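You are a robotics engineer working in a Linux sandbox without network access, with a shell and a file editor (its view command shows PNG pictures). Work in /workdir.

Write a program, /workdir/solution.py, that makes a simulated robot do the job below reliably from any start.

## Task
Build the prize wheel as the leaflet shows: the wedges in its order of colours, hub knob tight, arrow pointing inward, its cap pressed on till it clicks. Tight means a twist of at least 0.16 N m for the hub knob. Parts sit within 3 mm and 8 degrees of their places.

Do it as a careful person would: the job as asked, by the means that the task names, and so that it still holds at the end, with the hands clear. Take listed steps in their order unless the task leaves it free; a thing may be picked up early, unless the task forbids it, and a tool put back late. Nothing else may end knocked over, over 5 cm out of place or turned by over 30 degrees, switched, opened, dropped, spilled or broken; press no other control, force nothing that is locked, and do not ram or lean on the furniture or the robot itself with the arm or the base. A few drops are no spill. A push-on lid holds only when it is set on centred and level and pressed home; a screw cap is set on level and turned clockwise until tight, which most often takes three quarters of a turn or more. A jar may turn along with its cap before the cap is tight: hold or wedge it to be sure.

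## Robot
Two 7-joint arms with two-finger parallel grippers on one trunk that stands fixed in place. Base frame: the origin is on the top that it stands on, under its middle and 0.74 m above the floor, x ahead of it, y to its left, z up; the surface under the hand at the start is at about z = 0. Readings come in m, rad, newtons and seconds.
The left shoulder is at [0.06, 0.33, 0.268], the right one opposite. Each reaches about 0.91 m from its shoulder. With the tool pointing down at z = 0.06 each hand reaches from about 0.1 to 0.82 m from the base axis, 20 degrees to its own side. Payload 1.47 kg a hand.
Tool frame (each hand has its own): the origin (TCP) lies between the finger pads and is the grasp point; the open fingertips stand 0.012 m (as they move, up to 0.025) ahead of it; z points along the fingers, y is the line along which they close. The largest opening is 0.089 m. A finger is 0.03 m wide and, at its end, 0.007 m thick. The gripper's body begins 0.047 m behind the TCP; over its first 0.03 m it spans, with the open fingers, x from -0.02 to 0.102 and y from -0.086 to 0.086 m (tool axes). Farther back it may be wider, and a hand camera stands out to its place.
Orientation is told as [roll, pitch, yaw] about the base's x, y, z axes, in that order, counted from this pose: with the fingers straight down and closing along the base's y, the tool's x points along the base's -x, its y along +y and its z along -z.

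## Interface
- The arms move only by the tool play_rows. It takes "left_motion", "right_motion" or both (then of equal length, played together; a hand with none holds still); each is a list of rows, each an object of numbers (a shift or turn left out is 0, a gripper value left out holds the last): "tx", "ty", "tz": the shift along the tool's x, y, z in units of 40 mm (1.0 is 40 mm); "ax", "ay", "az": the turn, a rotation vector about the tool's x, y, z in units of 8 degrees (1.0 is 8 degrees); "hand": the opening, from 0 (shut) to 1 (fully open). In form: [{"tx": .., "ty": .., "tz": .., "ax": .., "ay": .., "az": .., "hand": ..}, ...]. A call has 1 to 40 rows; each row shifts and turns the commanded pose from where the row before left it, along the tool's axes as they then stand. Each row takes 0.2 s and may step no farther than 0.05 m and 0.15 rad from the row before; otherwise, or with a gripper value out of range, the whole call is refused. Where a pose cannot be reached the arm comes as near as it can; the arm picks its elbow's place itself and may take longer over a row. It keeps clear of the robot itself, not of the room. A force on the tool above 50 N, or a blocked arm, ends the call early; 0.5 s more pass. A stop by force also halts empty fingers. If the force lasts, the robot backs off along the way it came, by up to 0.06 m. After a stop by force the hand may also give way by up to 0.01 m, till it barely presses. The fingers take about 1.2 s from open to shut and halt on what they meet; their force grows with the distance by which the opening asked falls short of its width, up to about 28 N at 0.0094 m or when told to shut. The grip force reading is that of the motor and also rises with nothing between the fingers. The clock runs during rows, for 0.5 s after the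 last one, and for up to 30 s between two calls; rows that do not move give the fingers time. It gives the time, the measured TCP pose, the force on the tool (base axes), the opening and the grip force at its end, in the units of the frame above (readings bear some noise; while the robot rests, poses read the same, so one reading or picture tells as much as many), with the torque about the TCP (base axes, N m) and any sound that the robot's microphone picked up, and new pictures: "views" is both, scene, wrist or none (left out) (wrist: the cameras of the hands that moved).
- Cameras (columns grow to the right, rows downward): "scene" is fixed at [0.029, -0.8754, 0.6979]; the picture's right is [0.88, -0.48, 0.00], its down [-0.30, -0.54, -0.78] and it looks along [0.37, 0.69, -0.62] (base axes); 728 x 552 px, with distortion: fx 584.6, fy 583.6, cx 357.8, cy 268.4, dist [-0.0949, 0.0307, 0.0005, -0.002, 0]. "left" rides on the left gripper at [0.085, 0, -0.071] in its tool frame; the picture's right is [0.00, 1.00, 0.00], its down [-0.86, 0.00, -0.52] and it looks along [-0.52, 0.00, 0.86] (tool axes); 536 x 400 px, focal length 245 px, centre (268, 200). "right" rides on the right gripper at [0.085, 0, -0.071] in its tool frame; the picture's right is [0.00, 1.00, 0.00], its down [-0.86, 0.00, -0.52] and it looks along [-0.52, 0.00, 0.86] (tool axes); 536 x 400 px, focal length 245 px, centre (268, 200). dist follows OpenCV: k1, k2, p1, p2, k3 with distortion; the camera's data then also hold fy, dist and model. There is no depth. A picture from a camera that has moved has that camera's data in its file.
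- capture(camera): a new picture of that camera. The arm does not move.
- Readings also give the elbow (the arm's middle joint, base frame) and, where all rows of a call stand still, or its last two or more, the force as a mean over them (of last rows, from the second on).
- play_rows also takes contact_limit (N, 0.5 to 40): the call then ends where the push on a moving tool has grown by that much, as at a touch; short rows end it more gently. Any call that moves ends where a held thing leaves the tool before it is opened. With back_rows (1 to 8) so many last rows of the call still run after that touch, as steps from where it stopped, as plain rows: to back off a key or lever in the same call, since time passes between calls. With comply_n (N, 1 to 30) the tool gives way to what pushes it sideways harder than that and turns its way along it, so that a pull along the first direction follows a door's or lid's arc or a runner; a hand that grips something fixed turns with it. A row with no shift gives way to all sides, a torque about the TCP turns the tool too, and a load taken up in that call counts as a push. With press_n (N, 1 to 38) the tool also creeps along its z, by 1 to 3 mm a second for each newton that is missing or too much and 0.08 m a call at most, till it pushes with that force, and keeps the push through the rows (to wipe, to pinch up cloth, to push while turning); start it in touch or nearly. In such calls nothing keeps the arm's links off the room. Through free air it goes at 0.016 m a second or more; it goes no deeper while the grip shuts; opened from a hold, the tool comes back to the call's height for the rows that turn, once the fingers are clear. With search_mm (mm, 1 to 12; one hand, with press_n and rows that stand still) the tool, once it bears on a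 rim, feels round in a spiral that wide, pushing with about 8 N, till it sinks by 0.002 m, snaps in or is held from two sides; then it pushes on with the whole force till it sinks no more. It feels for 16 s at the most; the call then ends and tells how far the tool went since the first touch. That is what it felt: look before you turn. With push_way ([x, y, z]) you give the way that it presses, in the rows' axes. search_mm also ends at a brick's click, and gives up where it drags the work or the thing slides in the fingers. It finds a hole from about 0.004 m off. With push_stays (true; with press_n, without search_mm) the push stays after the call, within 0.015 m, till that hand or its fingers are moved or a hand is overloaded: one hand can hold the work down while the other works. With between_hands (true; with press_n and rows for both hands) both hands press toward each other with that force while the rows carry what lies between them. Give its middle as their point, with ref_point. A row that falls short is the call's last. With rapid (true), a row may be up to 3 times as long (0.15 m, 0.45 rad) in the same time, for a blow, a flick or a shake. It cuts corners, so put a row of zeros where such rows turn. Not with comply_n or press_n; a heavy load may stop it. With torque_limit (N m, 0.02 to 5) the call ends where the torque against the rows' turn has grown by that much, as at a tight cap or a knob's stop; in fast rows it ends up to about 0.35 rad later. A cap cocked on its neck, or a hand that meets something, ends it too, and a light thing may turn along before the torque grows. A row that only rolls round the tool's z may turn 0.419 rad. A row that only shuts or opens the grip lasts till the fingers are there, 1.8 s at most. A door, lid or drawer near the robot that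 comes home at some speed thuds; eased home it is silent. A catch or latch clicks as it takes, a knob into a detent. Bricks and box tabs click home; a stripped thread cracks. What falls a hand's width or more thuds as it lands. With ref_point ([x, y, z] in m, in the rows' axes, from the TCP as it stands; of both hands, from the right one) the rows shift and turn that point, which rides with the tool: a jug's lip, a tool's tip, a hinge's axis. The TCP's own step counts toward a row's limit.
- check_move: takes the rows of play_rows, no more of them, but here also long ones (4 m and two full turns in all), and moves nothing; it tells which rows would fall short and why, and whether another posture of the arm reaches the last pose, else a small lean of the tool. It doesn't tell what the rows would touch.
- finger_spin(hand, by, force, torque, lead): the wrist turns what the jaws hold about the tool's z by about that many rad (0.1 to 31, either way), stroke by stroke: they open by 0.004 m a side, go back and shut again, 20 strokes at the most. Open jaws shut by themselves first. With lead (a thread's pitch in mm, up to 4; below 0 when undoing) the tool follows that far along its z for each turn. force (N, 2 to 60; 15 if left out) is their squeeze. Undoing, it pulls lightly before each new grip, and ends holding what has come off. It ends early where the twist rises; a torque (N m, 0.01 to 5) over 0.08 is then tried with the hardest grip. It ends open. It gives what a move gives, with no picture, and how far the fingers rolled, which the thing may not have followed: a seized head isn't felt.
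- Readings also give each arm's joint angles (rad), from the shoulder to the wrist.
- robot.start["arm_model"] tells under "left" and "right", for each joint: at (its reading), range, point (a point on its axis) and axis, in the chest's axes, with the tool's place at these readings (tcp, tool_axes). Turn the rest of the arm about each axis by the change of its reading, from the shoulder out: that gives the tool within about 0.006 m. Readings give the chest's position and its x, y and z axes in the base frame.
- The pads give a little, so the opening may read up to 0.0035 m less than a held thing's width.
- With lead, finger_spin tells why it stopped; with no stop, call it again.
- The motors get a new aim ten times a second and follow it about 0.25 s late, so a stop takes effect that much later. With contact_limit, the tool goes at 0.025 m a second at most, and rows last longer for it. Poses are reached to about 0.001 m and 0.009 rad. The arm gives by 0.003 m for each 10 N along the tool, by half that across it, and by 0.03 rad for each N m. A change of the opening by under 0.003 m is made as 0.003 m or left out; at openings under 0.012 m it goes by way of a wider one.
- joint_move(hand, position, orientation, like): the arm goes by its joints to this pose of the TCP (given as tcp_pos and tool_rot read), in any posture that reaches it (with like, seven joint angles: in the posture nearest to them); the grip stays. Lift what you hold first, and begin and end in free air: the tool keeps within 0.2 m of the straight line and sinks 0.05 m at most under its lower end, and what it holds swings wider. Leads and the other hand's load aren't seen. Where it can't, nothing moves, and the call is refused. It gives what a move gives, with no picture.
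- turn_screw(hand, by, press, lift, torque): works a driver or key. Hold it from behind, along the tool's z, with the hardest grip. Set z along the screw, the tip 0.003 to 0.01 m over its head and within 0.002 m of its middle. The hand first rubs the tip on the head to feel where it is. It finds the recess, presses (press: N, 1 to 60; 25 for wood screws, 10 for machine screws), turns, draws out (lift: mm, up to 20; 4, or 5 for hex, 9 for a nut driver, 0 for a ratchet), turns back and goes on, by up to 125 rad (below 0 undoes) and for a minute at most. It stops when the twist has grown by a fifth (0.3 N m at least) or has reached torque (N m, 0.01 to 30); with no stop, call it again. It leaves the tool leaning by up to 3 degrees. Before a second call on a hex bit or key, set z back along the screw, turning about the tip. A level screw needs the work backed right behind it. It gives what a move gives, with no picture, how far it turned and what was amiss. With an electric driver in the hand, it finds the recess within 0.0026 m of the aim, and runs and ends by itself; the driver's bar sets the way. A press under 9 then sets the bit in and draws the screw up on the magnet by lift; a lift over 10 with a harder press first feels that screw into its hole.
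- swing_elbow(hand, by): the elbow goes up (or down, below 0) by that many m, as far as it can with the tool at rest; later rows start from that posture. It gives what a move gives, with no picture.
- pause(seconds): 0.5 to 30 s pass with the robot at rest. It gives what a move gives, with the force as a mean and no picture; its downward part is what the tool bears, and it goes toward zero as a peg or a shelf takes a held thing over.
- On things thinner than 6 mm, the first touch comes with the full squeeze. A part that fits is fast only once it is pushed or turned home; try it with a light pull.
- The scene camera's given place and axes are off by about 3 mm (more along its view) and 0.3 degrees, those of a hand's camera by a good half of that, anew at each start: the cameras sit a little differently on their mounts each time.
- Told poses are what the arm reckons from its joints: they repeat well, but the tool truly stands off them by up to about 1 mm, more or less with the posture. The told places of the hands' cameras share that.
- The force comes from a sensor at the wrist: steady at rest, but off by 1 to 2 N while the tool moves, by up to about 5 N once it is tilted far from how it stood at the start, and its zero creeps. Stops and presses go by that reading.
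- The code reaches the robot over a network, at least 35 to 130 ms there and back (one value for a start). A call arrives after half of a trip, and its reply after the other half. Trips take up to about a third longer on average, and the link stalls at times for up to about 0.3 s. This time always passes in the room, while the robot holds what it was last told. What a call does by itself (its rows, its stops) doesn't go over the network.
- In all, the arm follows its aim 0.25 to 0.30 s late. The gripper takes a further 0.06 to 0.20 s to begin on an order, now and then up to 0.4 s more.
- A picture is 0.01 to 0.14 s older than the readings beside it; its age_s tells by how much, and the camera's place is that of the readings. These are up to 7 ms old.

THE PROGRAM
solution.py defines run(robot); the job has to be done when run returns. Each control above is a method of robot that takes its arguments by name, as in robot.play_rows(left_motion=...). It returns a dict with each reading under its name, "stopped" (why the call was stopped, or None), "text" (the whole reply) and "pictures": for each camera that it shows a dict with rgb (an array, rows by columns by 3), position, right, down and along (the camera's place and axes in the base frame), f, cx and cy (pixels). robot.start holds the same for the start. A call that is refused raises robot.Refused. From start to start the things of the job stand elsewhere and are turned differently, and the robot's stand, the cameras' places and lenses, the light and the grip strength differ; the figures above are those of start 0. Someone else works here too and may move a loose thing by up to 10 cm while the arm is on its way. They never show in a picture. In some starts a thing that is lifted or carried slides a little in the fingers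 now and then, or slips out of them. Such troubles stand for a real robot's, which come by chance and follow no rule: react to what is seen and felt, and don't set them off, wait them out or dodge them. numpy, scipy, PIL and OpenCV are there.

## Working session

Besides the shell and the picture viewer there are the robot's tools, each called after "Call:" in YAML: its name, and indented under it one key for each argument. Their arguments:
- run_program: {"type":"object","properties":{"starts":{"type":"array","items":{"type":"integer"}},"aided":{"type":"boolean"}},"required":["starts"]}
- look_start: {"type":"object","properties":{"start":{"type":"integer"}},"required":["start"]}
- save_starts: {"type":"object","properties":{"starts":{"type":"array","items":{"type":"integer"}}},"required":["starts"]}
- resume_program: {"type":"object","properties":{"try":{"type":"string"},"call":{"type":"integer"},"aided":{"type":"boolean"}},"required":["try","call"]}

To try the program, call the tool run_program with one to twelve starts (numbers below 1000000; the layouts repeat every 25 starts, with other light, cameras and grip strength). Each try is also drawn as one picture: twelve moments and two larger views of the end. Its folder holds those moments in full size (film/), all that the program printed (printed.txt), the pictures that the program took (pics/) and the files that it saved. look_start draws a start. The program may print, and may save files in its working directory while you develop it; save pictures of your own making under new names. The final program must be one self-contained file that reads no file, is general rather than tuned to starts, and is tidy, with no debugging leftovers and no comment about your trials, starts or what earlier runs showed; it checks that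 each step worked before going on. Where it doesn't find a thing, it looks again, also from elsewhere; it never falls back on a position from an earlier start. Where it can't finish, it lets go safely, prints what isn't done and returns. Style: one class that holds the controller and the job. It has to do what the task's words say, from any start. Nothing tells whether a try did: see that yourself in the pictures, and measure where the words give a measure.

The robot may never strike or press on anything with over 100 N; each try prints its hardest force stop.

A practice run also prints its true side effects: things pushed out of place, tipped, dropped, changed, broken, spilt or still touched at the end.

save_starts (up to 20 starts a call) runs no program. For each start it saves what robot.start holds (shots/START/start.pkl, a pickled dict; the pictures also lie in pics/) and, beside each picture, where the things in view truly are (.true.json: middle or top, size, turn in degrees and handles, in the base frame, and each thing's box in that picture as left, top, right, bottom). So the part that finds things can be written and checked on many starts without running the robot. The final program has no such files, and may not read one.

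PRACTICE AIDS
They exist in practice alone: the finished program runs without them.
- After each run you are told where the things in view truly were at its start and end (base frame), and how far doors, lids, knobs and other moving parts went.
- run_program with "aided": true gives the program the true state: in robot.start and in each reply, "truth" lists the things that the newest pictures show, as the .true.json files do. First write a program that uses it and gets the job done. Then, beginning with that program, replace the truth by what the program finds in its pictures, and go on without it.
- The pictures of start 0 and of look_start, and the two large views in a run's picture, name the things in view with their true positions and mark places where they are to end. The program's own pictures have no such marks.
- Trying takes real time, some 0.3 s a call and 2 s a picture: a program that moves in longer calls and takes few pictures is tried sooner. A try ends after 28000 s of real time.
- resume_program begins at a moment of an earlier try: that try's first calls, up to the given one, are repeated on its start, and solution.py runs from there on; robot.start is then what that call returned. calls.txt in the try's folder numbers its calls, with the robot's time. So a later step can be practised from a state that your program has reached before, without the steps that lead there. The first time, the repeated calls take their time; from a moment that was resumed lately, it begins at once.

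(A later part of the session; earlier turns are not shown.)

```bash
cd /workdir && cat src/parts.py src/see.py
```

```text
def washer(outer, inner, low, high):
    return [prism(circle(outer), low, high, holes=[circle(inner, count=24)])]


def base_model():
    socket = prism(square(0.025, SOCKET[:2, 3], np.pi / 4), BASE_TOP, SOCKET_TOP, 0.0017, foot=False,
                   holes=[square(0.0168, SOCKET[:2, 3], np.pi / 4)])
    return [prism(square(0.24), 0, BASE_TOP, 0.007), socket,
            prism(circle(0.006, count=24), 0.03, 0.0715, foot=False),
            prism(circle(0.004, count=24), 0.0715, STUD_TOP, foot=False)]


def disc_model():
    ribs = [line(spoke @ [0.022, side * 0.00125, 0.0113], spoke @ [0.097, side * 0.00125, 0.0113],
                 spoke @ Y * side, Z, 0.006)
            for spoke in turn(Z, (np.arange(8) + 0.5) * np.pi / 4) for side in (1, -1)]
    return [prism(circle(0.1078, count=96), 0, 0.012, 0.01, holes=[circle(0.1026, count=96)]),
            (np.vstack(ribs), np.zeros((0, 3))),
            prism(circle(0.017), 0.01, 0.03, foot=False, holes=[circle(0.0062, count=24)])]


def wedge_model():
    """A wedge, with its origin under the peg and its x pointing away from the wheel's middle."""
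    arc = np.linspace(-1, 1, 13) * (np.pi / 8 - np.arcsin(0.0022 / 0.101))
    outline = np.vstack([[0.0205, -0.0061], np.c_[np.cos(arc), np.sin(arc)] * 0.1009, [0.0205, 0.0061]])
    return [prism(outline - [PEG_RADIUS, 0], 0.0008, 0.0076, 0.0023),
            prism(circle(0.006, count=24), 0.008, 0.0241, foot=False)]


def arrow_model():
    """The arrow, with its origin under the hole and its x toward the tip."""
    half = np.array([[-0.01, -0.01], [0.0095, -0.01], [0.05, -0.001]])
    return [prism(np.vstack([half, half[::-1] * [1, -1]]), 0, 0.01, 0.0017, holes=[square(0.0096)])]


def finger_model():
    """Edges of the fully open fingers in the tool's frame."""
    tip, edges = fingertip(WIDEST), []
    for ends in ([[0.011, 0, -0.00135], [-0.011, 0, -0.00135]], [[-0.0146, 0, -0.004], [-0.0146, 0, -0.03]],
                 [[0.0135, 0.002, 0], [0.0135, 0.0055, 0]], [[0.015, 0.00734, -0.002], [0.015, 0.00734, -0.012]],
                 [[0.015, 0.00826, -0.017], [0.015, 0.00826, -0.035]]):
        edges += [line(*(np.add(ends, [0, WIDEST / 2, tip]) * [1, side, 1]), Z, -Z, 0.0008) for side in (1, -1)]
    return [(np.vstack(edges), np.zeros((0, 3)))]


def grasps(kind, lean):
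    """Poses of the tool, in a part's frame, that grip it with this lean about the closing line."""
    width, height, period = GRIPS[kind]
    offset = 0.007 * np.clip(lean / 0.2, -1, 1)
    grasp = (frame([0, 0, height + (0.015 - abs(offset)) * np.sin(abs(lean))], axes=DOWN @ turn(Y, -lean))
             @ frame([-offset, 0, -fingertip(width)]))
    return np.array([frame(yaw=yaw) @ grasp for yaw in np.arange(0, 6.28, period or np.pi / 8)])


def lean_cost(poses):
    """How much these tool poses are disliked for not standing upright."""
    lean = np.arccos(np.clip(-poses[:, 2, 2], -1, 1))
    return 8 * lean ** 2 + 2 * lean


def leaflet_points(spots):
    """Points on the leaning leaflet, from metres to the left of its middle and shares of its height."""
    left, share = np.moveaxis(np.asarray(spots, float), -1, 0)
    return np.stack([0.15 * share, left, 0.003 + 0.262 * share], -1)


def leaflet_model():
    corners = leaflet_points([(0.21, 0), (-0.21, 0), (-0.21, 1), (0.21, 1)])
    edges = [line(a, b, Z, -Z, 0.009) for a, b in zip(corners, np.roll(corners, -1, axis=0))]
    return [(np.vstack(edges), np.vstack([corners, corners * [1.3, 1, 0]]))]


BASE_TOP, SOCKET_TOP, STUD_TOP, PEG_RADIUS = 0.018, 0.04, 0.083, 0.0878
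SOCKET = frame([0.1, 0.1, 0], -0.75 * np.pi)
WEDGES = ("red", "purple", "yellow", "teal")

# For each kind of part: its model, its colour, and the turn after which it looks the same.
SHAPES = {
    "base": (base_model(), "blue", np.pi / 2),
    "bearing": (washer(0.0189, 0.007, 0.0007, 0.0116), "steel", 0),
    "disc": (disc_model(), "wood", np.pi / 4),
    **{colour: (wedge_model(), colour, 2 * np.pi) for colour in WEDGES},
    "ring": (washer(0.029, 0.0175, 0.0015, 0.0108), "white", 0),
    "spacer": (washer(0.021, 0.0064, 0.001, 0.0095), "brass", 0),
    "knob": ([prism(circle(0.012), 0, 0.0135), prism(circle(0.0175), 0.0135, 0.0237)], "black", 0),
    "post": ([prism(square(0.016), 0, 0.0515, 0.0017), prism(square(0.008), 0.0515, 0.073, 0.0013, foot=False)],
             "wood", np.pi / 2),
    "arrow": (arrow_model(), "orange", 2 * np.pi),
    "cap": ([prism(square(0.02), 0.0004, 0.015, 0.0013, crisp=False)], "white", np.pi / 2),
}

# For each kind of part: its width between the fingers, how high the fingertips stand, and the turn between grips.
GRIPS = {
    "bearing": (0.038, 0.0025, 0), "disc": (0.034, 0.0145, 0), **dict.fromkeys(WEDGES, (0.012, 0.011, 0)),
    "ring": (0.058, 0.0022, 0), "spacer": (0.042, 0.0022, 0), "knob": (0.035, 0.012, 0),
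    "post": (0.016, 0.032, np.pi / 2), "arrow": (0.02, 0.0022, np.pi), "cap": (0.02, 0.004, np.pi / 2),
}

# For each kind of part: the part that it goes on, and the heights above the table of its seat,
# of the mouth where the fit gets close, and of what it has to clear on the way there.
SEATS = {
    "bearing": ("base", 0.02, 0.0765, STUD_TOP), "disc": ("base", 0.032, 0.0715, STUD_TOP),
    **dict.fromkeys(WEDGES, ("disc", 0.038, 0.0435, 0.046)), "ring": ("disc", 0.046, 0.062, STUD_TOP),
    "spacer": ("disc", 0.062, 0.0715, STUD_TOP), "knob": ("disc", 0.0735, STUD_TOP, STUD_TOP),
    "post": ("base", 0.02, SOCKET_TOP, SOCKET_TOP), "arrow": ("post", 0.0715, 0.093, 0.093),
    "cap": ("post", 0.0815, 0.093, 0.093),
}

# For each kind that the fingertips may push home: the opening for that, and the height of the face pushed.
PUSHES = {"bearing": (0.026, 0.012), "disc": (0.022, 0.03), "ring": (0.042, 0.012), "spacer": (0.024, 0.01),
          "post": (0.0, 0.073), "arrow": (0.013, 0.01), "cap": (0.0, 0.016)}

# Shifts (along the fingers' width, along their closing line) that are tried when a part will not go in.
PROBES = np.array([(0, 0), (0, 0), (0.8, 0), (-0.8, 0), (0, 0.7), (0, -0.7), (1.6, 0), (-1.6, 0),
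                   (0.9, 0.9), (-0.9, -0.9), (0.9, -0.9), (-0.9, 0.9), (2.4, 0), (-2.4, 0)]) / 1000
LEAFLET, FINGERS = leaflet_model(), finger_model()
TABLE = np.array([[0, 0, 1.0, 0]])

# In the leaflet's frame: where the kit is laid out, and the wall and the room kept for the neighbours' things.
WORK_AREA = np.array([[-0.62, -0.61], [0.19, 0.66]])
SURROUNDINGS = [box((0.21, -3, -1), (2, 3, 3)), box((-0.7, -3, -1), (0.21, -0.68, 0.11)),
                box((-0.02, -3, -1), (0.21, -0.75, 0.28)), box((-0.02, 0.72, -1), (0.21, 3, 0.28))]


def tints(rgb):
    """Log red and log blue against green, and log brightness."""
    logs = np.log(cv2.GaussianBlur(rgb.astype(np.float32), (0, 0), 0.8) + 6)
    return np.dstack([logs[..., 0] - logs[..., 1], logs[..., 2] - logs[..., 1], logs.mean(2)])


def table_tint(rgb):
    """The green table's tint in a picture, which tells the camera's colour cast."""
    values = tints(rgb)[::4, ::4].reshape(-1, 3)
    values, tint = values[values[:, 2] > 3.8], np.array([-0.11, -0.13])
    for width in (0.16, 0.12, 0.08, 0.06, 0.05, 0.04):
        weight = np.exp(-np.sum((values[:, :2] - tint) ** 2, 1) / (2 * width ** 2))
        tint = weight @ values[:, :2] / weight.sum()
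    return tint


def prepare(picture, cast):
    """A picture's lens, its colours without the camera's cast, and its colour slopes."""
    values = tints(picture["rgb"])
    chroma = values[..., :2] - cast.astype(np.float32)
    off_table = norm(chroma - TABLE_TINT, axis=2)
    table = values[..., 2][off_table < 0.05]
    opponents = cv2.GaussianBlur(picture["rgb"].astype(np.float32), (0, 0), 0.6) @ OPPONENT_COLOURS
    return {"rgb": picture["rgb"], "dist": np.array(picture.get("dist", [0] * 5), float),
            "focal": np.array([picture["f"], picture.get("fy", picture["f"])]),
            "centre": np.array([picture["cx"], picture["cy"]]) - 0.5,
            "hue": np.degrees(np.arctan2(chroma[..., 1], chroma[..., 0])), "saturation": norm(chroma, axis=2),
            "off table": off_table, "light": values[..., 2] - (np.median(table) if len(table) > 500 else 4.8),
            "du": cv2.Sobel(opponents, -1, 1, 0, scale=1 / 8), "dv": cv2.Sobel(opponents, -1, 0, 1, scale=1 / 8),
            "hidden": np.zeros(off_table.shape, np.uint8)}


def hide_fingers(view, opening):
    outline = ((0, 0), (0.008, 0), (0, 0.055), (0.012, 0.035), (0.02, 0.055))
    for side in (1, -1):
        paint(view["hidden"], view, apply(view["tool"], [[x, side * (opening / 2 + y), fingertip(opening) - z]
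                                                         for x in (-0.016, 0.016) for y, z in outline]))
    view["hidden"][int(view["centre"][1] + 0.49 * view["focal"][1]):] = 1


def colour_mask(view, colour):
    (first, last), (palest, fullest), (darkest, lightest) = COLOURS[colour]
    mask = (((view["hue"] - first) % 360 <= last - first) & (palest <= view["saturation"])
            & (view["saturation"] < fullest) & (darkest < view["light"]) & (view["light"] < lightest))
    if colour == "brass":
        mask |= (view["light"] > 0.35) & (view["saturation"] < palest)
    return (mask & (view["off table"] > OFF_TABLE) & (view["hidden"] == 0)).astype(np.uint8)


def corners_of(model):
    return np.vstack([corners for _, corners in model])


def placed(model, T):
    """A model moved to a pose, to be fitted as one with others."""
    return [(np.c_[apply(T, edges[:, :3]), (edges[:, 3:].reshape(-1, 3) @ T[:3, :3].T).reshape(-1, 9)],
             apply(T, corners)) for edges, corners in model]


def silhouette(model, T, view):
    mask = np.zeros_like(view["hidden"])
    for _, corners in model:
        if len(corners):
            paint(mask, view, apply(T, corners))
    return mask & (1 - view["hidden"])


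def without(view, mask):
    return {**view, "hidden": view["hidden"] | mask}


def middle(mask):
    moments = cv2.moments(mask, True)
    return np.array([moments["m10"], moments["m01"]]) / max(moments["m00"], 1)


def blobs(mask):
    """The filled outlines of the patches in a mask, as masks of their own."""
    mask = cv2.morphologyEx(mask.astype(np.uint8), cv2.MORPH_OPEN, np.ones((3, 3), np.uint8))
    return [cv2.fillPoly(np.zeros_like(mask), [outline], 1)
            for outline in cv2.findContours(mask, cv2.RETR_CCOMP, cv2.CHAIN_APPROX_SIMPLE)[0]
            if cv2.contourArea(outline, True) < -25]


def overlap(a, b):
    return cv2.countNonZero(a & b) / max(cv2.countNonZero(a | b), 1)


def cover(kind, blob, view, level):
    """The pose of a part lying at this level whose silhouette covers a patch best, and how well."""
    model, _, period = SHAPES[kind]
    corners = corners_of(model)
    height = level + model[0][1][:, 2].max() / 2
    aim = unproject(view, middle(blob), height)[0]
    best = (0.0, None)
    if np.isnan(aim).any():
        return best
    for yaw in np.linspace(0, period, int(period / 0.2) + 1, endpoint=False):
        T = frame([*aim[:2], level], yaw) @ frame([*-corners[:, :2].mean(0), 0])
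        for _ in range(4 if kind in ("base", "disc") else 2):
            shape = silhouette(model, T, view)
            if not 0.25 < cv2.countNonZero(shape) / cv2.countNonZero(blob) < 4:
                break
            T = frame(np.nan_to_num(aim - unproject(view, middle(shape), height)[0])) @ T
        else:
            best = max(best, (overlap(silhouette(model, T, view), blob), T), key=lambda item: item[0])
        if best[1] is None and yaw > 0.3:
            break
    return best


def in_sight(view, points, distance):
    """Which of these points a view shows from nearby, with some free room round them."""
    around = points[:, None] + np.c_[circle(0.025, count=4), np.zeros(4)]
    return ((sample(1 - view["hidden"], project(view, around)) > 0).all(1)
            & (norm(points - view["pose"][:3, 3], axis=1) < distance))


def shown_share(model, T, view):
    """How much of a part the view would show."""
    corners = apply(T, corners_of(model))
    return sample(1 - view["hidden"], project(view, corners)).mean()


def recognise(kind, T, view):
    """The pose near T at which a view shows a part, and the support for it: nil without the part's colour."""
    model, colour, period = SHAPES[kind]
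    outline = model[:1] if kind == "base" else model
    turns = np.linspace(-0.4, 0.4, 31) if kind == "disc" else np.linspace(-0.2, 0.2, 7) if period else [0.0]
    T = search(outline, T, [view], 0.007, turns)
    T, support = refine(outline, T, [view], [0.004, 0.004, 0.0004, FIXED, FIXED, 0.1 if period else FIXED], (3, 2, 2))
    shape = silhouette(model, T, view)
    tinted = cv2.countNonZero(shape & colour_mask(view, colour)) / max(cv2.countNonZero(shape), 1)
    shown = shown_share(outline, T, view) > (0.45 if kind in ("base", "disc") else 0.8)
    return T, support * (shown and tinted > 0.2)


def held_pose(kind, before, view):
    """Where a view shows a part that was at a pose in the fingers, and may since have slid down or tipped."""
    model, _, period = SHAPES[kind]
    spin, pinch = 0.03 if period else FIXED, [0, 0, GRIPS[kind][1] + 0.004]
    T, support = refine(model, before, [view], [0.002, 0.002, 0.0003, 0.003, 0.003, spin], (5, 3, 2, 2))
    pivot, (across, closing) = frame(apply(before, pinch)), view["tool"][:3, :2].T
    poses = [pivot @ frame(axes=turn(closing, tilt)) @ inv(pivot) @ before @ frame(yaw=yaw)
             for tilt in np.linspace(-0.48, 0.48, 17) for yaw in (np.linspace(-0.2, 0.2, 9) if kind in WEDGES else [0])]
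    shifts = np.array([x * across - z * Z for x in np.linspace(-0.003, 0.003, 7) for z in np.linspace(-0.004, 0.012, 33)])
    free, more = refine(model, best_match(model, poses, shifts, [view]), [view], [0.003] * 3 + [0.05, 0.05, spin], (3, 2, 2))
    moved, ray = apply(free, pinch) - pivot[:3, 3], apply(free, pinch) - view["pose"][:3, 3]
    ray /= norm(ray)
    changed = norm(np.cross(moved, ray)) > 0.0012 or free[:3, 2] @ before[:3, 2] < np.cos(0.06)
    print("      fits", np.round([support, more, norm(np.cross(moved, ray)) * 1e3, moved @ ray * 1e3], 2), vec(inv(before) @ T), vec(inv(before) @ free))  #D
    if not changed or more < support + (0.1 if norm((T - before)[:3, 3]) < 0.0012 else -0.05):
        return T, support
    # One picture tells little about the distance, so that is chosen to keep the slide nearly vertical.
    return frame(-ray * (moved[:2] @ ray[:2]) / (ray[:2] @ ray[:2] + 0.1)) @ free, more


def sightings(view, kinds, wanted, level=0.0):
    """Yield (kind, pose, score) for what looks like these kinds of part, at places that are wanted."""
    free = view["hidden"] == 0
    things = blobs((view["off table"] > OFF_TABLE) & free)
    for kind in kinds:
        model, colour, _ = SHAPES[kind]
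        mask = colour_mask(view, colour)
        patches = [blob for blob in things if cv2.countNonZero(blob & mask) > 0.3 * cv2.countNonZero(blob)]
        extra = [mask] + [(view["light"] < dark) & free for dark in (-0.5, -0.85, -1.2) if colour == "black"]
        for blob in [blob for layer in extra for blob in blobs(layer)]:
            if all(overlap(blob, seen) < 0.8 for seen in patches):
                patches.append(blob)
        for blob in patches:
            if not wanted(unproject(view, middle(blob), level)[0]):
                continue
            fit, T = cover(kind, blob, view, level)
            if fit < 0.45:
                continue
            T, support = recognise(kind, T, view)
            if support:
                yield kind, T, support * overlap(silhouette(model, T, view), blob) ** 0.5


def inside(part, another):
    """Whether the middle of one part lies within another's outline."""
    point = apply(inv(another["pose"]) @ part["pose"], SHAPES[part["kind"]][0][0][1].mean(0))
    outline = cv2.convexHull(SHAPES[another["kind"]][0][0][1][:, :2].astype(np.float32))
    return cv2.pointPolygonTest(outline, (float(point[0]), float(point[1])), True) > -0.008
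```

```bash
cd /workdir && cat src/ctl.py src/survey.py src/kin.py
```

```text
class PrizeWheel:
    """The controller of both arms, and the job."""

    def __init__(self, robot):
        self.robot, self.state = robot, robot.start
        self.arms = {hand: arm_geometry(robot.start["arm_model"][hand], robot.start["chest position"])
                     for hand in HANDS}
        self.cast = {hand: table_tint(robot.start["pictures"][hand]["rgb"]) - TABLE_TINT for hand in HANDS}
        self.lens = dict.fromkeys(HANDS, LENS)
        self.finger_views = {hand: [] for hand in HANDS}
        self.held = dict.fromkeys(HANDS)
        self.leaflet, self.colours, self.parts, self.sounds = None, None, [], ""

    # Readings and pictures

    def tool(self, hand):
        axes = Rotation.from_euler("xyz", self.state[hand + "_tool_rot"]).as_matrix() @ DOWN
        return frame(self.state[hand + "_tcp_pos"], axes=axes)

    def joints(self, hand):
        return np.array(self.state[hand + "_joint angles"])

    def opening(self, hand):
        return self.state[hand + "_gripper_width"]

    def view(self, hand):
        """The newest picture of a hand's camera, prepared for finding colours and edges."""
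        picture = self.state["pictures"][hand]
        axes = Rotation.from_matrix(np.c_[picture["right"], picture["down"], picture["along"]]).as_matrix()
        tool = frame(self.state[hand + "_tcp_pos"], axes=axes @ LENS[:3, :3].T)
        view = prepare(picture, self.cast[hand])
        if self.opening(hand) > WIDEST - 0.0005 and len(self.finger_views[hand]) < 4:
            self.finger_views[hand].append({**view, "pose": LENS, "hidden": view["hidden"].copy()})
            fingers, support = refine(FINGERS, np.eye(4), self.finger_views[hand], [0.002] * 6, (8, 6, 4, 3, 2, 2))
            if support > 0.5:
                self.lens[hand] = inv(fingers) @ LENS
        view.update(tool=tool, pose=tool @ self.lens[hand])
        hide_fingers(view, self.opening(hand))
        return view

    def look(self, hand):
        self.play(hand, [{}], views="wrist")
        return self.view(hand)

    # What the arms have to keep clear of

    def fixtures(self, hand):
        """The wall, the leaflet, the neighbours' things, the camera mast and the other arm's column."""
        column = self.arms[other(hand)]["shoulder"]
        solids = [bounds(corners) for corners in (
            pillar((0, 0), 0.08, 0, 0.11), pillar((-0.08, 0), 0.08, 0, 1.0),
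            pillar(column, 0.06, 0, 0.2), pillar(column, 0.085, 0.2, 0.33))]
        solids += [bounds(corners, self.leaflet) for corners in SURROUNDINGS]
        return solids + [bounds(LEAFLET[0][1], self.leaflet, np.array([-0.262, 0, 0.15]) / 0.302)]

    def solids(self, but=None):
        return [bounds(corners, part["pose"]) for part in self.parts if part is not but
                for _, corners in SHAPES[part["kind"]][0] if len(corners)]

    def own_gap(self, hand, links, tool_balls):
        """The room between the hand or wrist and the same arm's column and upper arm."""
        column = bounds(pillar(self.arms[hand]["shoulder"], 0.05, 0, 0.32))
        far_end = np.concatenate([links[:, 6:], tool_balls], 1)
        return np.minimum(gap_to_solids(far_end, [column]), gap_to_balls(far_end, links[:, :2]) + 0.015)

    def body(self, hand, postures):
        """Balls that enclose the whole arm and what it holds, in each of these postures."""
        tools, links = forward(self.arms[hand], postures)
        held = self.held[hand]
        load = apply(held["pose"], corners_of(SHAPES[held["kind"]][0])[::3]) if held else ()
        return np.concatenate([links, carried(tools, hand_balls(self.opening(hand), load))], 1)

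    def postures(self, hand, poses, opening, but=None, near=None, count=72):
        """For each tool pose the arm's best posture, and its strain: endless where there is none."""
        arm, fixtures = self.arms[hand], self.fixtures(hand)
        balls = carried(poses, hand_balls(opening))
        bulky = balls[0, :, 3] > 0.01
        solids = fixtures + self.solids(but)
        crowded = (strain(gap_to_solids(balls[:, bulky], solids + [TABLE]), 0.03)
                   + strain(gap_to_solids(balls[:, ~bulky], solids), 0.01))
        usable = np.flatnonzero(np.isfinite(crowded))
        costs, best = np.full(len(poses), np.inf), np.zeros((len(poses), 7))
        index, q = inverse(arm, poses[usable], count)
        if len(q):
            index, links = usable[index], forward(arm, q)[1]
            outward = np.cross(Z, links[:, 6, :3] - arm["shoulder"])
            swing = np.sum((links[:, 2, :3] - arm["shoulder"]) * outward, 1) / norm(outward, axis=1)
            cost = (crowded[index] + strain(joint_margin(arm, q), JOINT_ROOM).sum(1) + strain(q[:, 3] - 0.42, 0.4)
                    + strain(gap_to_solids(links[:, 2:], fixtures + [TABLE]) - 0.01, 0.08)
                    + strain(self.own_gap(hand, links, balls[index][:, bulky]), 0.04)
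                    + 20 * swing ** 2 + 0.15 * (q[:, 2] ** 2 + q[:, 4] ** 2))
            if near is not None:
                cost += 2 * np.abs(q - near).sum(1)
            order = np.argsort(-cost)
            costs[index[order]], best[index[order]] = cost[order], q[order]
        return best, costs

    # Moves

    def play(self, hand, rows, **options):
        """Play rows, and tell why they were stopped, if they were."""
        self.state = self.robot.play_rows(**{hand + "_motion": rows}, **options)
        self.sounds += "".join(self.state["text"].partition("heard:")[2].splitlines()[:1])
        return self.state["stopped"] or ""

    def rows(self, hand, goal, step=0.03):
        """Rows along the straight way to a pose."""
        change = inv(self.tool(hand)) @ goal
        spin = Rotation.from_matrix(change[:3, :3]).as_rotvec()
        count = int(min(40, max(1, np.ceil(norm(change[:3, 3]) / step), np.ceil(norm(spin) / 0.12))))
        shifts = change[:3, 3] @ Rotation.from_rotvec(np.outer(np.arange(count), spin / count)).as_matrix()
        return [dict(zip(("tx", "ty", "tz", "ax", "ay", "az"),
                         map(float, np.r_[shift / 0.04, np.degrees(spin) / 8] / count))) for shift in shifts]

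    def move(self, hand, goal, step=0.03, opening=None, **options):
        """Go straight to a pose, and tell why that was stopped, if it was."""
        rows = self.rows(hand, goal, step)
        if opening is not None:
            rows[0]["hand"] = min(opening / WIDEST, 1.0)
        return self.play(hand, rows, **options)

    def rise(self, hand, height, **options):
        return self.move(hand, raised(self.tool(hand), height), **options)

    def grip(self, hand, opening):
        self.play(hand, [{"hand": min(opening / WIDEST, 1.0)}])

    def settle(self, hand, goal, within=0.00035):
        """Step toward a pose till the readings agree with it."""
        for _ in range(4):
            error = inv(self.tool(hand)) @ goal
            if (norm((goal - self.tool(hand))[:2, 3]) < within and norm(error[:3, 3]) < 0.001
                    and Rotation.from_matrix(error[:3, :3]).magnitude() < 0.008):
                return
            self.move(hand, goal, 0.01)

    def route(self, hand, goal, blockers=None):
        """Postures by way of which the arm gets to a goal without touching anything."""
        arm, start = self.arms[hand], self.joints(hand)
        fixtures, solids = self.fixtures(hand), self.solids() + [TABLE]
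        stops, checked = [start, goal], {}

        def clear(a, b):
            q = between(stops[a], stops[b])
            balls, tcp = self.body(hand, q), forward(arm, q)[0][:, :3, 3]
            gaps = [(gap_to_solids(balls[:, 2:], fixtures), 0.025), (gap_to_solids(balls[:, 6:], solids), 0.015),
                    (self.own_gap(hand, balls[:, :8], balls[:, 8:]), 0.01)]
            if blockers is not None:
                gaps.append((gap_to_balls(balls, blockers), 0.02))
            ends = [k for k, stop in ((0, a), (-1, b)) if stop < 2]
            straight = np.linspace(tcp[0], tcp[-1], 20)
            return (all(gap.min() > min([wanted, *(gap[ends] - 0.003)]) for gap, wanted in gaps)
                    and norm(tcp[:, None] - straight, axis=2).min(1).max() < 0.15
                    and tcp[:, 2].min() > tcp[[0, -1], 2].min() - 0.035)

        if clear(0, 1):
            return [goal]
        for q in np.linspace(start, goal, 5):
            T = forward(arm, q)[0][0]
            outward = (T[:3, 3] - arm["shoulder"]) * [1, 1, 0]
            inward = outward * (0.33 / norm(outward) - 1)
            poses = np.array([frame(pull * inward + lift * Z) @ T for pull in (0, 1) for lift in (0, 0.05, 0.13, 0.28)])
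            found, costs = self.postures(hand, poses, self.opening(hand), near=q, count=48)
            stops += list(found[np.isfinite(costs)])
        effort = 0.8 + np.abs(np.array(stops)[:, None] - stops).max(2) + 0.2 * norm(np.array(stops)[:, None] - stops, axis=2)
        queue, reached = [(0.0, [0])], set()
        while queue:
            spent, way = heapq.heappop(queue)
            if way[-1] in reached or (len(way) > 1 and not clear(*way[-2:])):
                continue
            if way[-1] == 1:
                return [stops[k] for k in way[1:]]
            reached.add(way[-1])
            for k in set(range(len(stops))) - reached:
                ahead = effort[k, 1] * (k != 1) - effort[way[-1], 1] * (len(way) > 1)
                heapq.heappush(queue, (spent + effort[way[-1], k] + ahead, way + [k]))
        return None

    def follow(self, hand, route):
        for q in route:
            T = forward(self.arms[hand], q)[0][0]
            angles = Rotation.from_matrix(T[:3, :3] @ DOWN).as_euler("xyz")
            try:
                self.state = self.robot.joint_move(hand=hand, position=T[:3, 3].tolist(),
                                                   orientation=angles.tolist(), like=q.tolist())
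            except self.robot.Refused:
                return False
            if self.state["stopped"]:
                return False
        return True

    def give_way(self, hand, swept):
        """Take an idle arm out of the room that the other one needs."""
        if gap_to_balls(self.body(hand, self.joints(hand)), swept)[0] > 0.06:
            return True
        shoulder = self.arms[hand]["shoulder"]
        poses = np.array([frame([*shoulder[:2], 0.33], np.sign(shoulder[1]) * bearing)
                          @ frame([radius, 0, 0], np.pi) @ frame(axes=DOWN)
                          for bearing in np.arange(-0.3, 2.0, 0.3) for radius in (0.3, 0.45, 0.58)])
        q, costs = self.postures(hand, poses, self.opening(hand))
        costs += strain(gap_to_balls(self.body(hand, q), swept) - 0.02, 0.25) + 0.2 * np.abs(q - self.joints(hand)).max(1)
        blockers = self.body(other(hand), self.joints(other(hand)))[0]
        for k in ranked(costs)[:6]:
            route = self.route(hand, q[k], blockers)
            if route and self.follow(hand, route):
                return True
        return False

    def travel(self, hand, goal, then=None):
        """Go through free air to a posture, with room to go on to another one; tell whether that worked."""
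        route = self.route(hand, goal)
        if route is None:
            return False
        stops = [self.joints(hand), *route, goal if then is None else then]
        swept = self.body(hand, np.vstack([between(a, b, 0.25) for a, b in zip(stops, stops[1:])])).reshape(-1, 4)
        return self.give_way(other(hand), swept[swept[:, 3] != 0.004]) and self.follow(hand, route)

    # Finding things

    def find_room(self):
        """Find the base, and the leaflet behind it, which also tells where the wall is."""
        views = [self.view(hand) for hand in HANDS]
        self.first_view = views[0]
        for spin in (0.7, -1.4, 0.7, None):
            fit, base = max([cover("base", blob, view, 0) for view in views for blob in blobs(colour_mask(view, "blue"))]
                            + [(0, None)], key=lambda item: item[0])
            if fit > 0.75:
                self.leaflet, sure = find_leaflet(views, base[:3, 3])
                if sure > 0.35:
                    return views
            for hand in HANDS if spin else ():
                self.move(hand, self.tool(hand) @ frame(yaw=spin * np.sign(self.joints(hand)[6] * self.arms[hand]["sign"][6]) * -1))
                views.append(self.look(hand))
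        raise RuntimeError("the base and its leaflet are not to be seen")

    def screens(self, hand, view):
        """The parts of a picture that are taken up by the robot, the leaflet and what a hand holds."""
        mask = np.zeros_like(view["hidden"])
        things = [pillar(self.arms[side]["shoulder"], radius, 0, top)
                  for side in HANDS for radius, top in ((0.068, 0.015), (0.05, 0.3))]
        things += [pillar((0, 0), 0.05, 0, 0.1), pillar((0, 0), 0.08, 0.08, 0.1), apply(self.leaflet, LEAFLET[0][1])]
        things += [ball[:3] + ball[3] * np.vstack([np.eye(3), -np.eye(3), box([-0.58] * 3, [0.58] * 3)])
                   for ball in self.body(other(hand), self.joints(other(hand)))[0]]
        things += [apply(self.tool(side) @ held["pose"], corners_of(SHAPES[held["kind"]][0]))
                   for side, held in self.held.items() if held]
        for corners in things:
            ahead = apply(inv(view["pose"]), corners)[:, 2] > 0.02
            if ahead.any():
                paint(mask, view, corners[ahead])
        return mask

    def survey(self, cells, height):
        """Yield views from above, each showing as many of these places as can be, till all have been seen."""
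        (x0, y0), (x1, y1) = WORK_AREA
        poses = np.array([self.leaflet @ frame([x, y, height], yaw) @ frame(axes=DOWN)
                          for x in np.arange(x0, x1, 0.13) for y in np.arange(y0 + 0.05, y1, 0.13)
                          for yaw in np.arange(8) * np.pi / 4])
        stations = []
        for hand in HANDS:
            reach = norm(poses[:, :2, 3] - self.arms[hand]["shoulder"][:2], axis=1)
            within = poses[(reach > 0.25) & (reach < 0.66)]
            for T, q, cost in zip(within, *self.postures(hand, within, WIDEST, count=36)):
                if cost < 2:
                    stations.append((hand, q, cost, in_sight({**self.first_view, "pose": T @ LENS}, cells, 1.55 * (height + 0.07))))
        need = np.ones(len(cells))
        while stations:
            gains = [shown @ need / (6 + cost + np.abs(q - self.joints(hand)).max()) for hand, q, cost, shown in stations]
            hand, q, _, shown = stations.pop(int(np.argmax(gains)))
            if shown @ need < 0.9:
                return
            if self.travel(hand, q):
                seen = self.look(hand)
                seen["hidden"] |= self.screens(hand, seen)
                need[shown] *= 0.5
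                need[in_sight(seen, cells, 1.6 * (height + 0.07))] = 0
                yield seen

    def work_cells(self):
        """Places on the table where a part may lie."""
        (x0, y0), (x1, y1) = WORK_AREA
        grid = np.mgrid[x0 + 0.04:x1:0.05, y0 + 0.03:y1:0.05, 0:1].reshape(3, -1).T
        cells = apply(self.leaflet, grid[(grid[:, 0] < -0.02) | (np.abs(grid[:, 1]) > 0.23)])
        feet = np.array([[0, 0]] + [self.arms[hand]["shoulder"][:2] for hand in HANDS])
        return cells[(norm(cells[:, None, :2] - feet, axis=2).min(1) > 0.09) & (cells[:, 0] > 0.02)]

def fingertip(opening):
    """How far the fingertips stand ahead of the TCP at this opening."""
    return np.sqrt(0.055 ** 2 - (opening / 2 - 0.0089) ** 2) - 0.03


def arm_geometry(model, chest):
    """An arm's links as they lie with all its joints at zero."""
    R, shift, points, axes = np.eye(3), np.array(chest, float), [], []
    for axis, point, angle in zip(np.array(model["axis"]), np.array(model["point"]), model["at"]):
        points.append(R @ point + shift)
        axes.append(R @ axis)
        back = turn(axis / norm(axis), -angle)
        shift, R = shift + R @ (point - back @ point), R @ back
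    links = np.diff([points[1], points[3], points[4], R @ model["tcp"] + shift], axis=0) * [1, 0, 1]
    return {"shoulder": points[1], "links": links, "sign": np.round(np.sum(axes, 1)),
            "limits": np.array(model["range"])}


def forward(arm, postures):
    """For rows of joint angles: the tool's poses, and balls (centre, radius) that enclose the links."""
    q, (upper, fore, hand) = np.atleast_2d(postures) * arm["sign"], arm["links"]
    A = turn(Z, q[:, 0]) @ turn(Y, q[:, 1]) @ turn(Z, q[:, 2])
    B = A @ turn(Y, q[:, 3])
    C = B @ turn(Z, q[:, 4]) @ turn(Y, q[:, 5])
    elbow = arm["shoulder"] + A @ upper
    wrist = elbow + B @ fore
    tool = np.tile(np.eye(4), (len(q), 1, 1))
    tool[:, :3, :3], tool[:, :3, 3] = C @ turn(Z, q[:, 6] + np.pi), wrist + C @ hand
    centres = [arm["shoulder"] + A @ (upper * [0, 0, share]) for share in (0.4, 0.7)] + [elbow]
    centres += [elbow + B @ (fore * [1, 0, share]) for share in (0.2, 0.45, 0.7)]
    centres += [wrist, wrist + C @ (hand * X)]
    radii = np.tile([0.075, 0.06, 0.085, 0.055, 0.055, 0.06, 0.06, 0.06], (len(q), 1))
    return tool, np.dstack([np.stack(centres, 1), radii])


def inverse(arm, poses, count=90):
    """Joint angles for these tool poses, for many places of the elbow, and the pose that each is for."""
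    upper, fore, hand = arm["links"]
    index = np.repeat(np.arange(len(poses)), count)
    roll = np.tile(np.linspace(0, 2 * np.pi, count, endpoint=False), len(poses))
    x, y, z, tcp = np.moveaxis(poses[index, :3], -1, 0)
    x6 = np.cos(roll)[:, None] * x + np.sin(roll)[:, None] * y
    wrist = tcp - hand[2] * z - hand[0] * x6 - arm["shoulder"]
    with np.errstate(invalid="ignore"):
        q4 = np.arccos((np.sum(wrist ** 2, 1) - upper @ upper - fore @ fore) / (2 * norm(upper) * norm(fore)))
        q4 += np.arctan2(upper[0], upper[2]) - np.arctan2(fore[0], fore[2])
        across = upper[0] * np.cos(q4) - upper[2] * np.sin(q4) + fore[0]
        along = upper[0] * np.sin(q4) + upper[2] * np.cos(q4) + fore[2]
        a, b = np.sum(wrist * x6, 1), np.sum(wrist * z, 1)
        q6 = np.arctan2(-a, b) - np.arccos(along / np.hypot(a, b))
    z5 = np.cos(q6)[:, None] * z - np.sin(q6)[:, None] * x6
    x5 = np.cross(np.cross(z, x6), z5)
    x4 = (wrist - along[:, None] * z5) / across[:, None]
    y4 = np.cross(z5, x4)
    z3 = np.cos(q4)[:, None] * z5 - np.sin(q4)[:, None] * x4
    q = np.c_[np.arctan2(z3[:, 1], z3[:, 0]), np.arccos(np.clip(z3[:, 2], -1, 1)),
              np.arctan2(y4[:, 2], -np.cross(y4, z3)[:, 2]), q4,
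              np.arctan2(np.sum(x5 * y4, 1), np.sum(x5 * x4, 1)), q6, np.pi - roll]
    q = np.vstack([q, q * [1, -1, 1, 1, 1, 1, 1] + [np.pi, 0, np.pi, 0, 0, 0, 0]]) * arm["sign"]
    centre = arm["limits"].mean(1)
    q = wrap(q - centre) + centre
    usable = joint_margin(arm, q).min(1) > 0.06
    return np.tile(index, 2)[usable], q[usable]


def joint_margin(arm, postures):
    return np.minimum(postures - arm["limits"][:, 0], arm["limits"][:, 1] - postures)


def hand_balls(opening, load=()):
    """Balls in the tool's frame that enclose the hand, its camera, and a part given by its corners."""
    balls = [(0, 0, -0.2, 0.048), (0, 0, -0.15, 0.048), (0, 0, -0.1, 0.045), (-0.04, 0, -0.15, 0.035),
             (0.055, 0, -0.11, 0.025)] + [(0.082, y, -0.069, 0.022) for y in (-0.045, -0.015, 0.015, 0.045)]
    for side in (1, -1):
        tip, y = fingertip(opening), side * opening / 2
        balls += [(0, side * 0.03, -0.075, 0.028), (0, y + side * 0.018, tip - 0.066, 0.022)]
        balls += [(x, y + side * radius, tip - back, radius)
                  for x in (-0.01, 0, 0.01) for back, radius in ((0.004, 0.004), (0.016, 0.005), (0.032, 0.006))]
    return np.array(balls + [(*corner, 0) for corner in load])


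def carried(poses, balls):
    """Balls given in the tool's frame, at each of these poses."""
    centres = np.einsum("nij,mj->nmi", poses[:, :3, :3], balls[:, :3]) + poses[:, None, :3, 3]
    return np.dstack([centres, np.tile(balls[:, 3], (len(poses), 1))])


def bounds(corners, T=np.eye(4), slant=-Z):
    """Ten planes that enclose these corners at pose T, as rows of outward normal and offset."""
    normals = np.vstack([np.c_[circle(1, count=8), np.zeros(8)], Z, slant]) @ T[:3, :3].T
    return np.c_[normals, (apply(T, corners) @ normals.T).max(0)]


def pillar(centre, radius, low, high):
    return prism(circle(radius, centre[:2], 16), low, high, 1)[1]


def gap_to_solids(balls, solids):
    """For each set of balls, its least distance from the solids, each given by its planes."""
    centres, gap = balls[..., :3].reshape(-1, 3).T, np.ones(balls.shape[0] * balls.shape[1])
    for planes in solids:
        gap = np.minimum(gap, (planes[:, :3] @ centres - planes[:, 3:]).max(0))
    return (gap.reshape(balls.shape[:2]) - balls[..., 3]).min(1)


def gap_to_balls(balls, others):
    """For each set of balls, its least distance from the others."""
    distance = norm(balls[:, :, None, :3] - others[..., None, :, :3], axis=-1)
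    return (distance - balls[:, :, None, 3] - others[..., None, :, 3]).min((1, 2))


def strain(gap, wanted):
    """A cost that is nil with the wanted room, grows as it shrinks, and is endless without any."""
    return np.where(gap > 0, 3 * np.maximum(1 - gap / wanted, 0) ** 2, np.inf)


def ranked(costs):
    return np.argsort(costs)[:np.isfinite(costs).sum()]


def between(start, goal, step=0.04):
    """Postures on the even way from one to another."""
    return np.linspace(start, goal, int(np.abs((goal - start) * [1, 1, 1, 1, 0.6, 0.6, 0.3]).max() / step) + 3)


def other(hand):
    return HANDS[hand == "left"]


def box(low, high):
    return np.stack(np.meshgrid(*zip(low, high)), -1).reshape(-1, 3)
```

```bash
cd /workdir && sed -n 1,290p src/job.py
```

```text
    def on_table(self, point):
        local = apply(inv(self.leaflet), point)[:2]
        return (local > WORK_AREA[0]).all() and (local < WORK_AREA[1]).all()

    def loose(self, kind):
        """The loose parts of a kind, the surest first."""
        return sorted((part for part in self.parts if part["kind"] == kind and not part["built"]),
                      key=lambda part: -part["score"])

    def work(self, *kinds):
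        """The parts that are built in: all, or those of some kinds."""
        return [part for part in self.parts if part["built"] and part["kind"] in (kinds or SHAPES)]

    def add(self, kind, pose, score=1.0, built=False):
        self.parts.append({"kind": kind, "pose": pose, "score": score, "built": built})

    def forget(self, *parts):
        self.parts = [known for known in self.parts if not any(known is part for part in parts)]

    def note(self, view, kinds=tuple(GRIPS)):
        """Bring the list of loose parts up to date with a view."""
        for part in self.work():
            view = without(view, silhouette(SHAPES[part["kind"]][0], part["pose"], view))
        for part in self.parts:
            model = SHAPES[part["kind"]][0]
            if not part["built"] and shown_share(model, part["pose"], view) == 1:
                shape = silhouette(model, part["pose"], view) > 0
                if np.mean((view["off table"][shape] > OFF_TABLE) | (view["light"][shape] < -0.8)) < 0.15:
                    self.forget(part)
        for kind, T, score in sightings(view, kinds, self.on_table):
            new = {"kind": kind, "pose": T}
            rivals = [part for part in self.parts if inside(new, part) or inside(part, new)]
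            if score > 0.45 and all(not part["built"] and score > part["score"] for part in rivals):
                self.forget(*rivals)
                self.add(kind, T, score)

    def base_in(self, views):
        """The base's pose, with the socket in the right corner, if these views show that clearly."""
        found = [(score, T) for view in views for _, T, score in sightings(view, ["base"], self.on_table)]
        if not found:
            return None
        model, T = SHAPES["base"][0], max(found, key=lambda item: item[0])[1]
        T = refine(model[:1], T, views, [0.005, 0.005, 0.0005, FIXED, FIXED, 0.03])[0]
        corners = [T @ frame(yaw=k * np.pi / 2) for k in range(4)]
        votes = np.zeros((4, len(views)))
        for k, j in np.ndindex(votes.shape):
            if in_sight(views[j], apply(corners[k], SOCKET[None, :3, 3]), 0.6)[0]:
                votes[k, j] = refine(model[1:2], corners[k], [views[j]], [0.002, 0.002] + [FIXED] * 4, (3, 2))[1]
        print("socket votes", votes.max(1).round(2).tolist())  #D
        second, first = np.sort(votes.max(1))[-2:]
        return corners[int(votes.max(1).argmax())] if first > max(0.55, second + 0.15) else None

    def find_base(self, near, views):
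        """The base's pose, from these views or from further ones round a place."""
        cells = np.c_[np.vstack([circle(0.15, near[:2], 12), circle(0.07, near[:2], 4)]), np.full(16, SOCKET_TOP)]
        further = chain(self.survey(cells, 0.3), self.survey(cells, 0.2), self.survey(self.work_cells(), 0.3))
        while (base := self.base_in(views)) is None:
            views = views[-5:] + [next(further, None)]
            if views[-1] is None:
                raise RuntimeError("the base is not to be seen")
        return base

    def take_stock(self):
        """Look the table over till the leaflet is read and the parts are found."""
        views = self.find_room()
        for hand, view in zip(HANDS, views):
            view["hidden"] |= self.screens(hand, view)
            self.note(view, tuple(SHAPES))
        further = self.survey(self.work_cells(), 0.3)
        while not all(sum(part["score"] > SURE for part in self.loose(kind)) > (kind in WEDGES) for kind in SHAPES):
            view = next(further, None)
            if view is None:
                break
            views.append(view)
            self.note(view, tuple(SHAPES))
        further = self.survey(apply(self.leaflet, leaflet_points([(-0.12, 0.15)] * 8)), 0.25)
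        while (colours := read_colours(views, self.leaflet)) is None:
            views.append(next(further, None))
            if views[-1] is None:
                raise RuntimeError("the leaflet's colours cannot be read")
        self.colours = colours
        base = self.find_base(apply(self.leaflet, [-0.28, 0, 0]), views)
        print("stock", len(views), self.colours, [(p["kind"], p["pose"][:2, 3].round(3).tolist(), round(float(p["score"]), 2)) for p in self.parts])  #D
        self.forget(*self.loose("base"))
        self.add("base", base, built=True)

    def find(self, kind, near):
        """A loose part of this kind; if none is known, it is looked for near a place and then everywhere."""
        cells = self.work_cells()
        close = cells[norm(cells[:, :2] - near[:2], axis=1) < 0.13]
        further = chain(self.survey(close, 0.25), self.survey(cells, 0.3), self.survey(cells, 0.18))
        while not any(part["score"] > SURE for part in self.loose(kind)):
            view = next(further, None)
            if view is None:
                break
            self.note(view)
            print("   looked for", kind, [round(p["score"], 2) for p in self.loose(kind)])  #D
            dev_lost(self, kind)  #D
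        if not self.loose(kind):
            raise RuntimeError(f"the {kind} is not to be found")
        return self.loose(kind)[0]

    # The wheel as far as it is built

    def work_model(self, parts, T):
        """All that is built as one model in frame T; only these parts keep their edges, the rest just hide them."""
        solids = [(part, *solid) for part in self.work()
                  for solid in placed(SHAPES[part["kind"]][0], inv(T) @ part["pose"])]
        model = []
        for part, edges, corners in solids:
            top = corners[:, 2].max() if len(corners) else edges[:, 2].max() + 0.001
            edges = edges if any(part is wanted for wanted in parts) else edges[:0]
            for another, _, around in solids:
                if another is not part and len(around):
                    edges = edges[~encloses(around, edges[:, :3], 0.0002)]
            model.append((top, edges, corners))
        return [solid[1:] for solid in sorted(model, key=lambda solid: solid[0])]

    def shift(self, parts, change):
        for part in parts:
            part["pose"] = change @ part["pose"]

    def sight(self, anchor, view):
        """Fit the base, the wheel or the post to a view, with what sits on it; gives the support."""
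        old, wheel = self.work(anchor)[0]["pose"], self.work("disc", *WEDGES, "ring", "spacer", "knob")
        parts = wheel if anchor == "disc" else self.work(anchor)
        model, T = self.work_model(parts, old), frame([*old[:2, 3], SEATS[anchor][1] if anchor in SEATS else 0], yaw_of(old))
        if anchor == "post":
            self.sight("base", view)
            old, T = self.work("post")[0]["pose"], self.seats("post")[0]
            T, support = refine(model, T, [view], [0.0006, 0.0006, 0.0002, 0.001, 0.001, 0.02], (3, 2, 2))
        else:
            turns = np.linspace(-0.39, 0.39, 65) if anchor == "disc" else np.linspace(-0.03, 0.03, 7)
            T = search(model, T, [view], 0.003, turns)
            T, support = refine(model, T, [view], [0.002, 0.002, 0.0004, 0.001, 0.001, 0.02], (3, 2, 2))
        print("   sight", anchor, round(support, 2), vec(inv(old) @ T), round(T[2, 3] * 1e3, 1))  #D
        show(view, model, T, anchor)  #D
        if support > FAIR:
            self.shift(self.work("post", "arrow", "cap") if anchor == "post" else parts, T @ inv(old))
            if anchor == "base":
                self.shift(self.work("bearing", "post", "arrow", "cap"), T @ inv(old))
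            if anchor == "disc":
                self.count_pockets(view)
            others = {"base": wheel, "disc": self.work("base", "bearing", "post", "arrow", "cap")}.get(anchor)
            if others:
                self.shift(others, frame([*(T - others[0]["pose"])[:2, 3], 0]))
        return support

    def count_pockets(self, view):
        """Should the wheel have spun by whole pockets, tell by how many from the colours of its wedges."""
        disc = self.work("disc")[0]["pose"]
        spins = [disc @ frame(yaw=k * np.pi / 4) @ inv(disc) for k in range(8)]
        spots = [(x, y * (PEG_RADIUS + x), 0.008) for x in (-0.045, -0.03, -0.015) for y in (-0.25, 0.25)]
        votes = 0.7 * np.eye(8)[0]
        for part in self.work(*WEDGES):
            mask = colour_mask(view, part["kind"])
            votes += [sample(mask, project(view, apply(spin @ part["pose"], spots))).mean() for spin in spins]
        if votes.argmax(): print("   SPUN", votes)  #D
        self.shift(self.work("disc", *WEDGES), spins[int(votes.argmax())])

    def refind_work(self):
        """Look for the base anew, and take what is built on it along."""
        old = self.work("base")[0]["pose"]
        self.shift(self.work(), self.find_base(old[:3, 3], []) @ inv(old))

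    def seats(self, kind):
        """The poses in which the next part of a kind would sit right."""
        anchor, level, _, _ = SEATS[kind]
        T = self.work(anchor)[0]["pose"] @ frame([0, 0, level - (SEATS[anchor][1] if anchor in SEATS else 0)])
        if kind in WEDGES:
            return np.array([T @ frame(yaw=-len(self.work(*WEDGES)) * np.pi / 4) @ frame([PEG_RADIUS, 0, 0])])
        T = T @ SOCKET if kind == "post" else T @ frame(yaw=0.75 * np.pi) if kind == "disc" else T
        return np.array([T @ frame(yaw=yaw) for yaw in np.arange(0, 6.28, SHAPES[kind][2] or np.pi / 8)])

    # Planning how a part gets there

    def efforts(self, hand, poses, opening, lift, but=None):
        """The strain of coming down on each of these tool poses from a height, and the postures up there."""
        distinct, back = np.unique(poses.reshape(-1, 16).round(5) + 0.0, axis=0, return_inverse=True)
        low = distinct.reshape(-1, 4, 4)
        q, costs = self.postures(hand, np.vstack([low, raised(low, lift)]), opening, but, count=48)
        back = back.reshape(poses.shape[:-2])
        return costs.reshape(2, -1).max(0)[back], q[len(low):][back]

    def grips(self, part, leans):
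        """Yield the ways to grip a loose part with these leans: hand, grasps, their strains, postures above."""
        for hand in HANDS:
            for lean in leans:
                poses = grasps(part["kind"], lean)
                costs, q = self.efforts(hand, part["pose"] @ poses, GRIPS[part["kind"]][0] + 0.022, 0.05, part)
                usable = ranked(costs)
                if len(usable):
                    costs += lean_cost(poses) + 0.1 * np.abs(q - self.joints(hand)).max(1)
                    yield hand, poses[usable], costs[usable], q[usable]

    def seating(self, hand, kind, poses, but=None):
        """For grasps of a part: the least strain of seating it, counting a poor view."""
        seats, width = self.seats(kind), GRIPS[kind][0]
        costs = self.efforts(hand, seats[None] @ poses[:, None], width + 0.01, 0.04, but)[0].min(1)
        if kind in WEDGES:
            aside = np.abs(np.arctan2(poses[:, 0, 1], poses[:, 1, 1]))
            costs += np.where(aside < 1.2, 1.5 * aside ** 2, np.inf)
        return np.where(poses[:, 2, 2] < (-0.999 if kind == "knob" else -0.9), costs, np.inf)

    def free_spots(self, kind, but=None):
        """Poses on the table where a part could be laid down, with room for the fingers."""
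        size = norm(corners_of(SHAPES[kind][0])[:, :2], axis=1).max()
        cells = self.work_cells()
        local = apply(inv(self.leaflet), cells)
        cells = cells[(np.abs(local[:, 1]) < 0.56 - size) & (local[:, 0] > -0.5 + size) & (cells[:, 0] > 0.08 + size)]
        balls = np.c_[cells[:, :2], np.full((len(cells), 2), [0.004, max(size + 0.012, 0.055)])][:, None]
        free = gap_to_solids(balls, self.solids(but) + self.fixtures("left") + self.fixtures("right")) > 0
        return np.array([frame(cell) for cell in cells[free]]).reshape(-1, 4, 4)

    def stopovers(self, kind, but=None):
        """Free poses on the table, and the strain of taking a part from there to its seat."""
        spots, grips = self.free_spots(kind, but), np.vstack([grasps(kind, lean) for lean in (0, -0.2, 0.2, 0.35)])
        poses = (spots[:, None] @ np.array([frame(yaw=k * np.pi / 4) for k in range(8)])).reshape(-1, 4, 4)
        costs = np.full(len(poses), 20.0)
        for hand in HANDS if len(poses) else ():
            onward = self.seating(hand, kind, grips, but) + lean_cost(grips)
            lifting = self.efforts(hand, poses @ grips[onward.argmin()], GRIPS[kind][0] + 0.022, 0.08, but)[0]
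            costs = np.minimum(costs, lifting + onward.min() + norm(poses[:, :2, 3] - self.seats(kind)[0, :2, 3], axis=1))
        return poses, costs

    def plans(self, part):
        """Ways to take up a part, the easiest first: cost, hand, grasp, and whether it can then be seated."""
        kind, found, stops = part["kind"], [], None
        for leans in ((0,), (-0.2, 0.2, -0.4, 0.35), (-0.6, -0.8, -1.0)):
            options = list(self.grips(part, leans))
            for hand, poses, costs, _ in options:
                costs = costs + self.seating(hand, kind, poses, part)
                found += [(costs[k], hand, poses[k], True) for k in ranked(costs)[:3]]
            for hand, poses, costs, _ in sorted(options, key=lambda option: option[2].min()):
                for k in ranked(costs)[:2]:
                    if costs[k] + STOPOVER < min([plan[0] for plan in found] + [np.inf]):
                        spots, onward = stops = stops or self.stopovers(kind, part)
                        if len(spots):
                            there = self.efforts(hand, spots @ poses[k], GRIPS[kind][0] + 0.012, 0.08, part)[0]
                            found.append((costs[k] + STOPOVER + (there + onward).min(), hand, poses[k], False))
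            found = sorted((plan for plan in found if np.isfinite(plan[0])), key=lambda plan: plan[0])
            if found and found[0][0] < 2:
                break
        return found

    def approach(self, hand, goal, lifts, opening, but=None):
        """Travel to a place straight above a tool pose, as high as the first lift that works."""
        low, cost = self.postures(hand, goal[None], opening, but, count=180)
        for lift in lifts if np.isfinite(cost[0]) else ():
            high, cost = self.postures(hand, raised(goal, lift)[None], self.opening(hand), near=low[0], count=180)
            if np.isfinite(cost[0]) and self.travel(hand, high[0], low[0]):
                return True
            if self.held[hand] and not self.holding(hand):
                break
        return False

    # Handling a part

    def holding(self, hand):
        """Whether the fingers still hold their part."""
        if self.held[hand] and "left the tool" in (self.state["stopped"] or ""):
            self.play(hand, [{}] * 5)
        if self.held[hand] and self.opening(hand) < 0.005:
            print("   LOST", self.held[hand]["kind"], vec(self.tool(hand)), self.sounds)  #D
            self.last_seen, self.held[hand] = self.tool(hand)[:3, 3], None
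            self.rise(hand, 0.04, step=0.01)
            self.grip(hand, WIDEST)
        return self.held[hand] is not None

    def load(self, hand):
        """The pose of the part in a hand."""
        return self.tool(hand) @ self.held[hand]["pose"]

    def pick(self, part, hand, grasp):
        """From above a part: find it again, grip it and lift it. Tells whether the hand has it."""
        kind, (width, height, _) = part["kind"], GRIPS[part["kind"]]
        model, _, period = SHAPES[kind]
        first, start = self.look(hand), self.tool(hand)
        T, support = recognise(kind, part["pose"], first)
        print("   seen", round(support, 2), vec(inv(part["pose"]) @ T))  #D
        show(first, model, T, "seen " + kind)  #D
        self.last_seen = part["pose"][:3, 3]
        if support < 0.55:
            self.forget(part)
            self.note(without(first, self.screens(hand, first)))
            return False
        part["pose"] = T
        over = corners_of(model)[:, 2].max() - height + 0.01
        self.move(hand, raised(T @ grasp, over), 0.02, min(width + 0.024, WIDEST))
```

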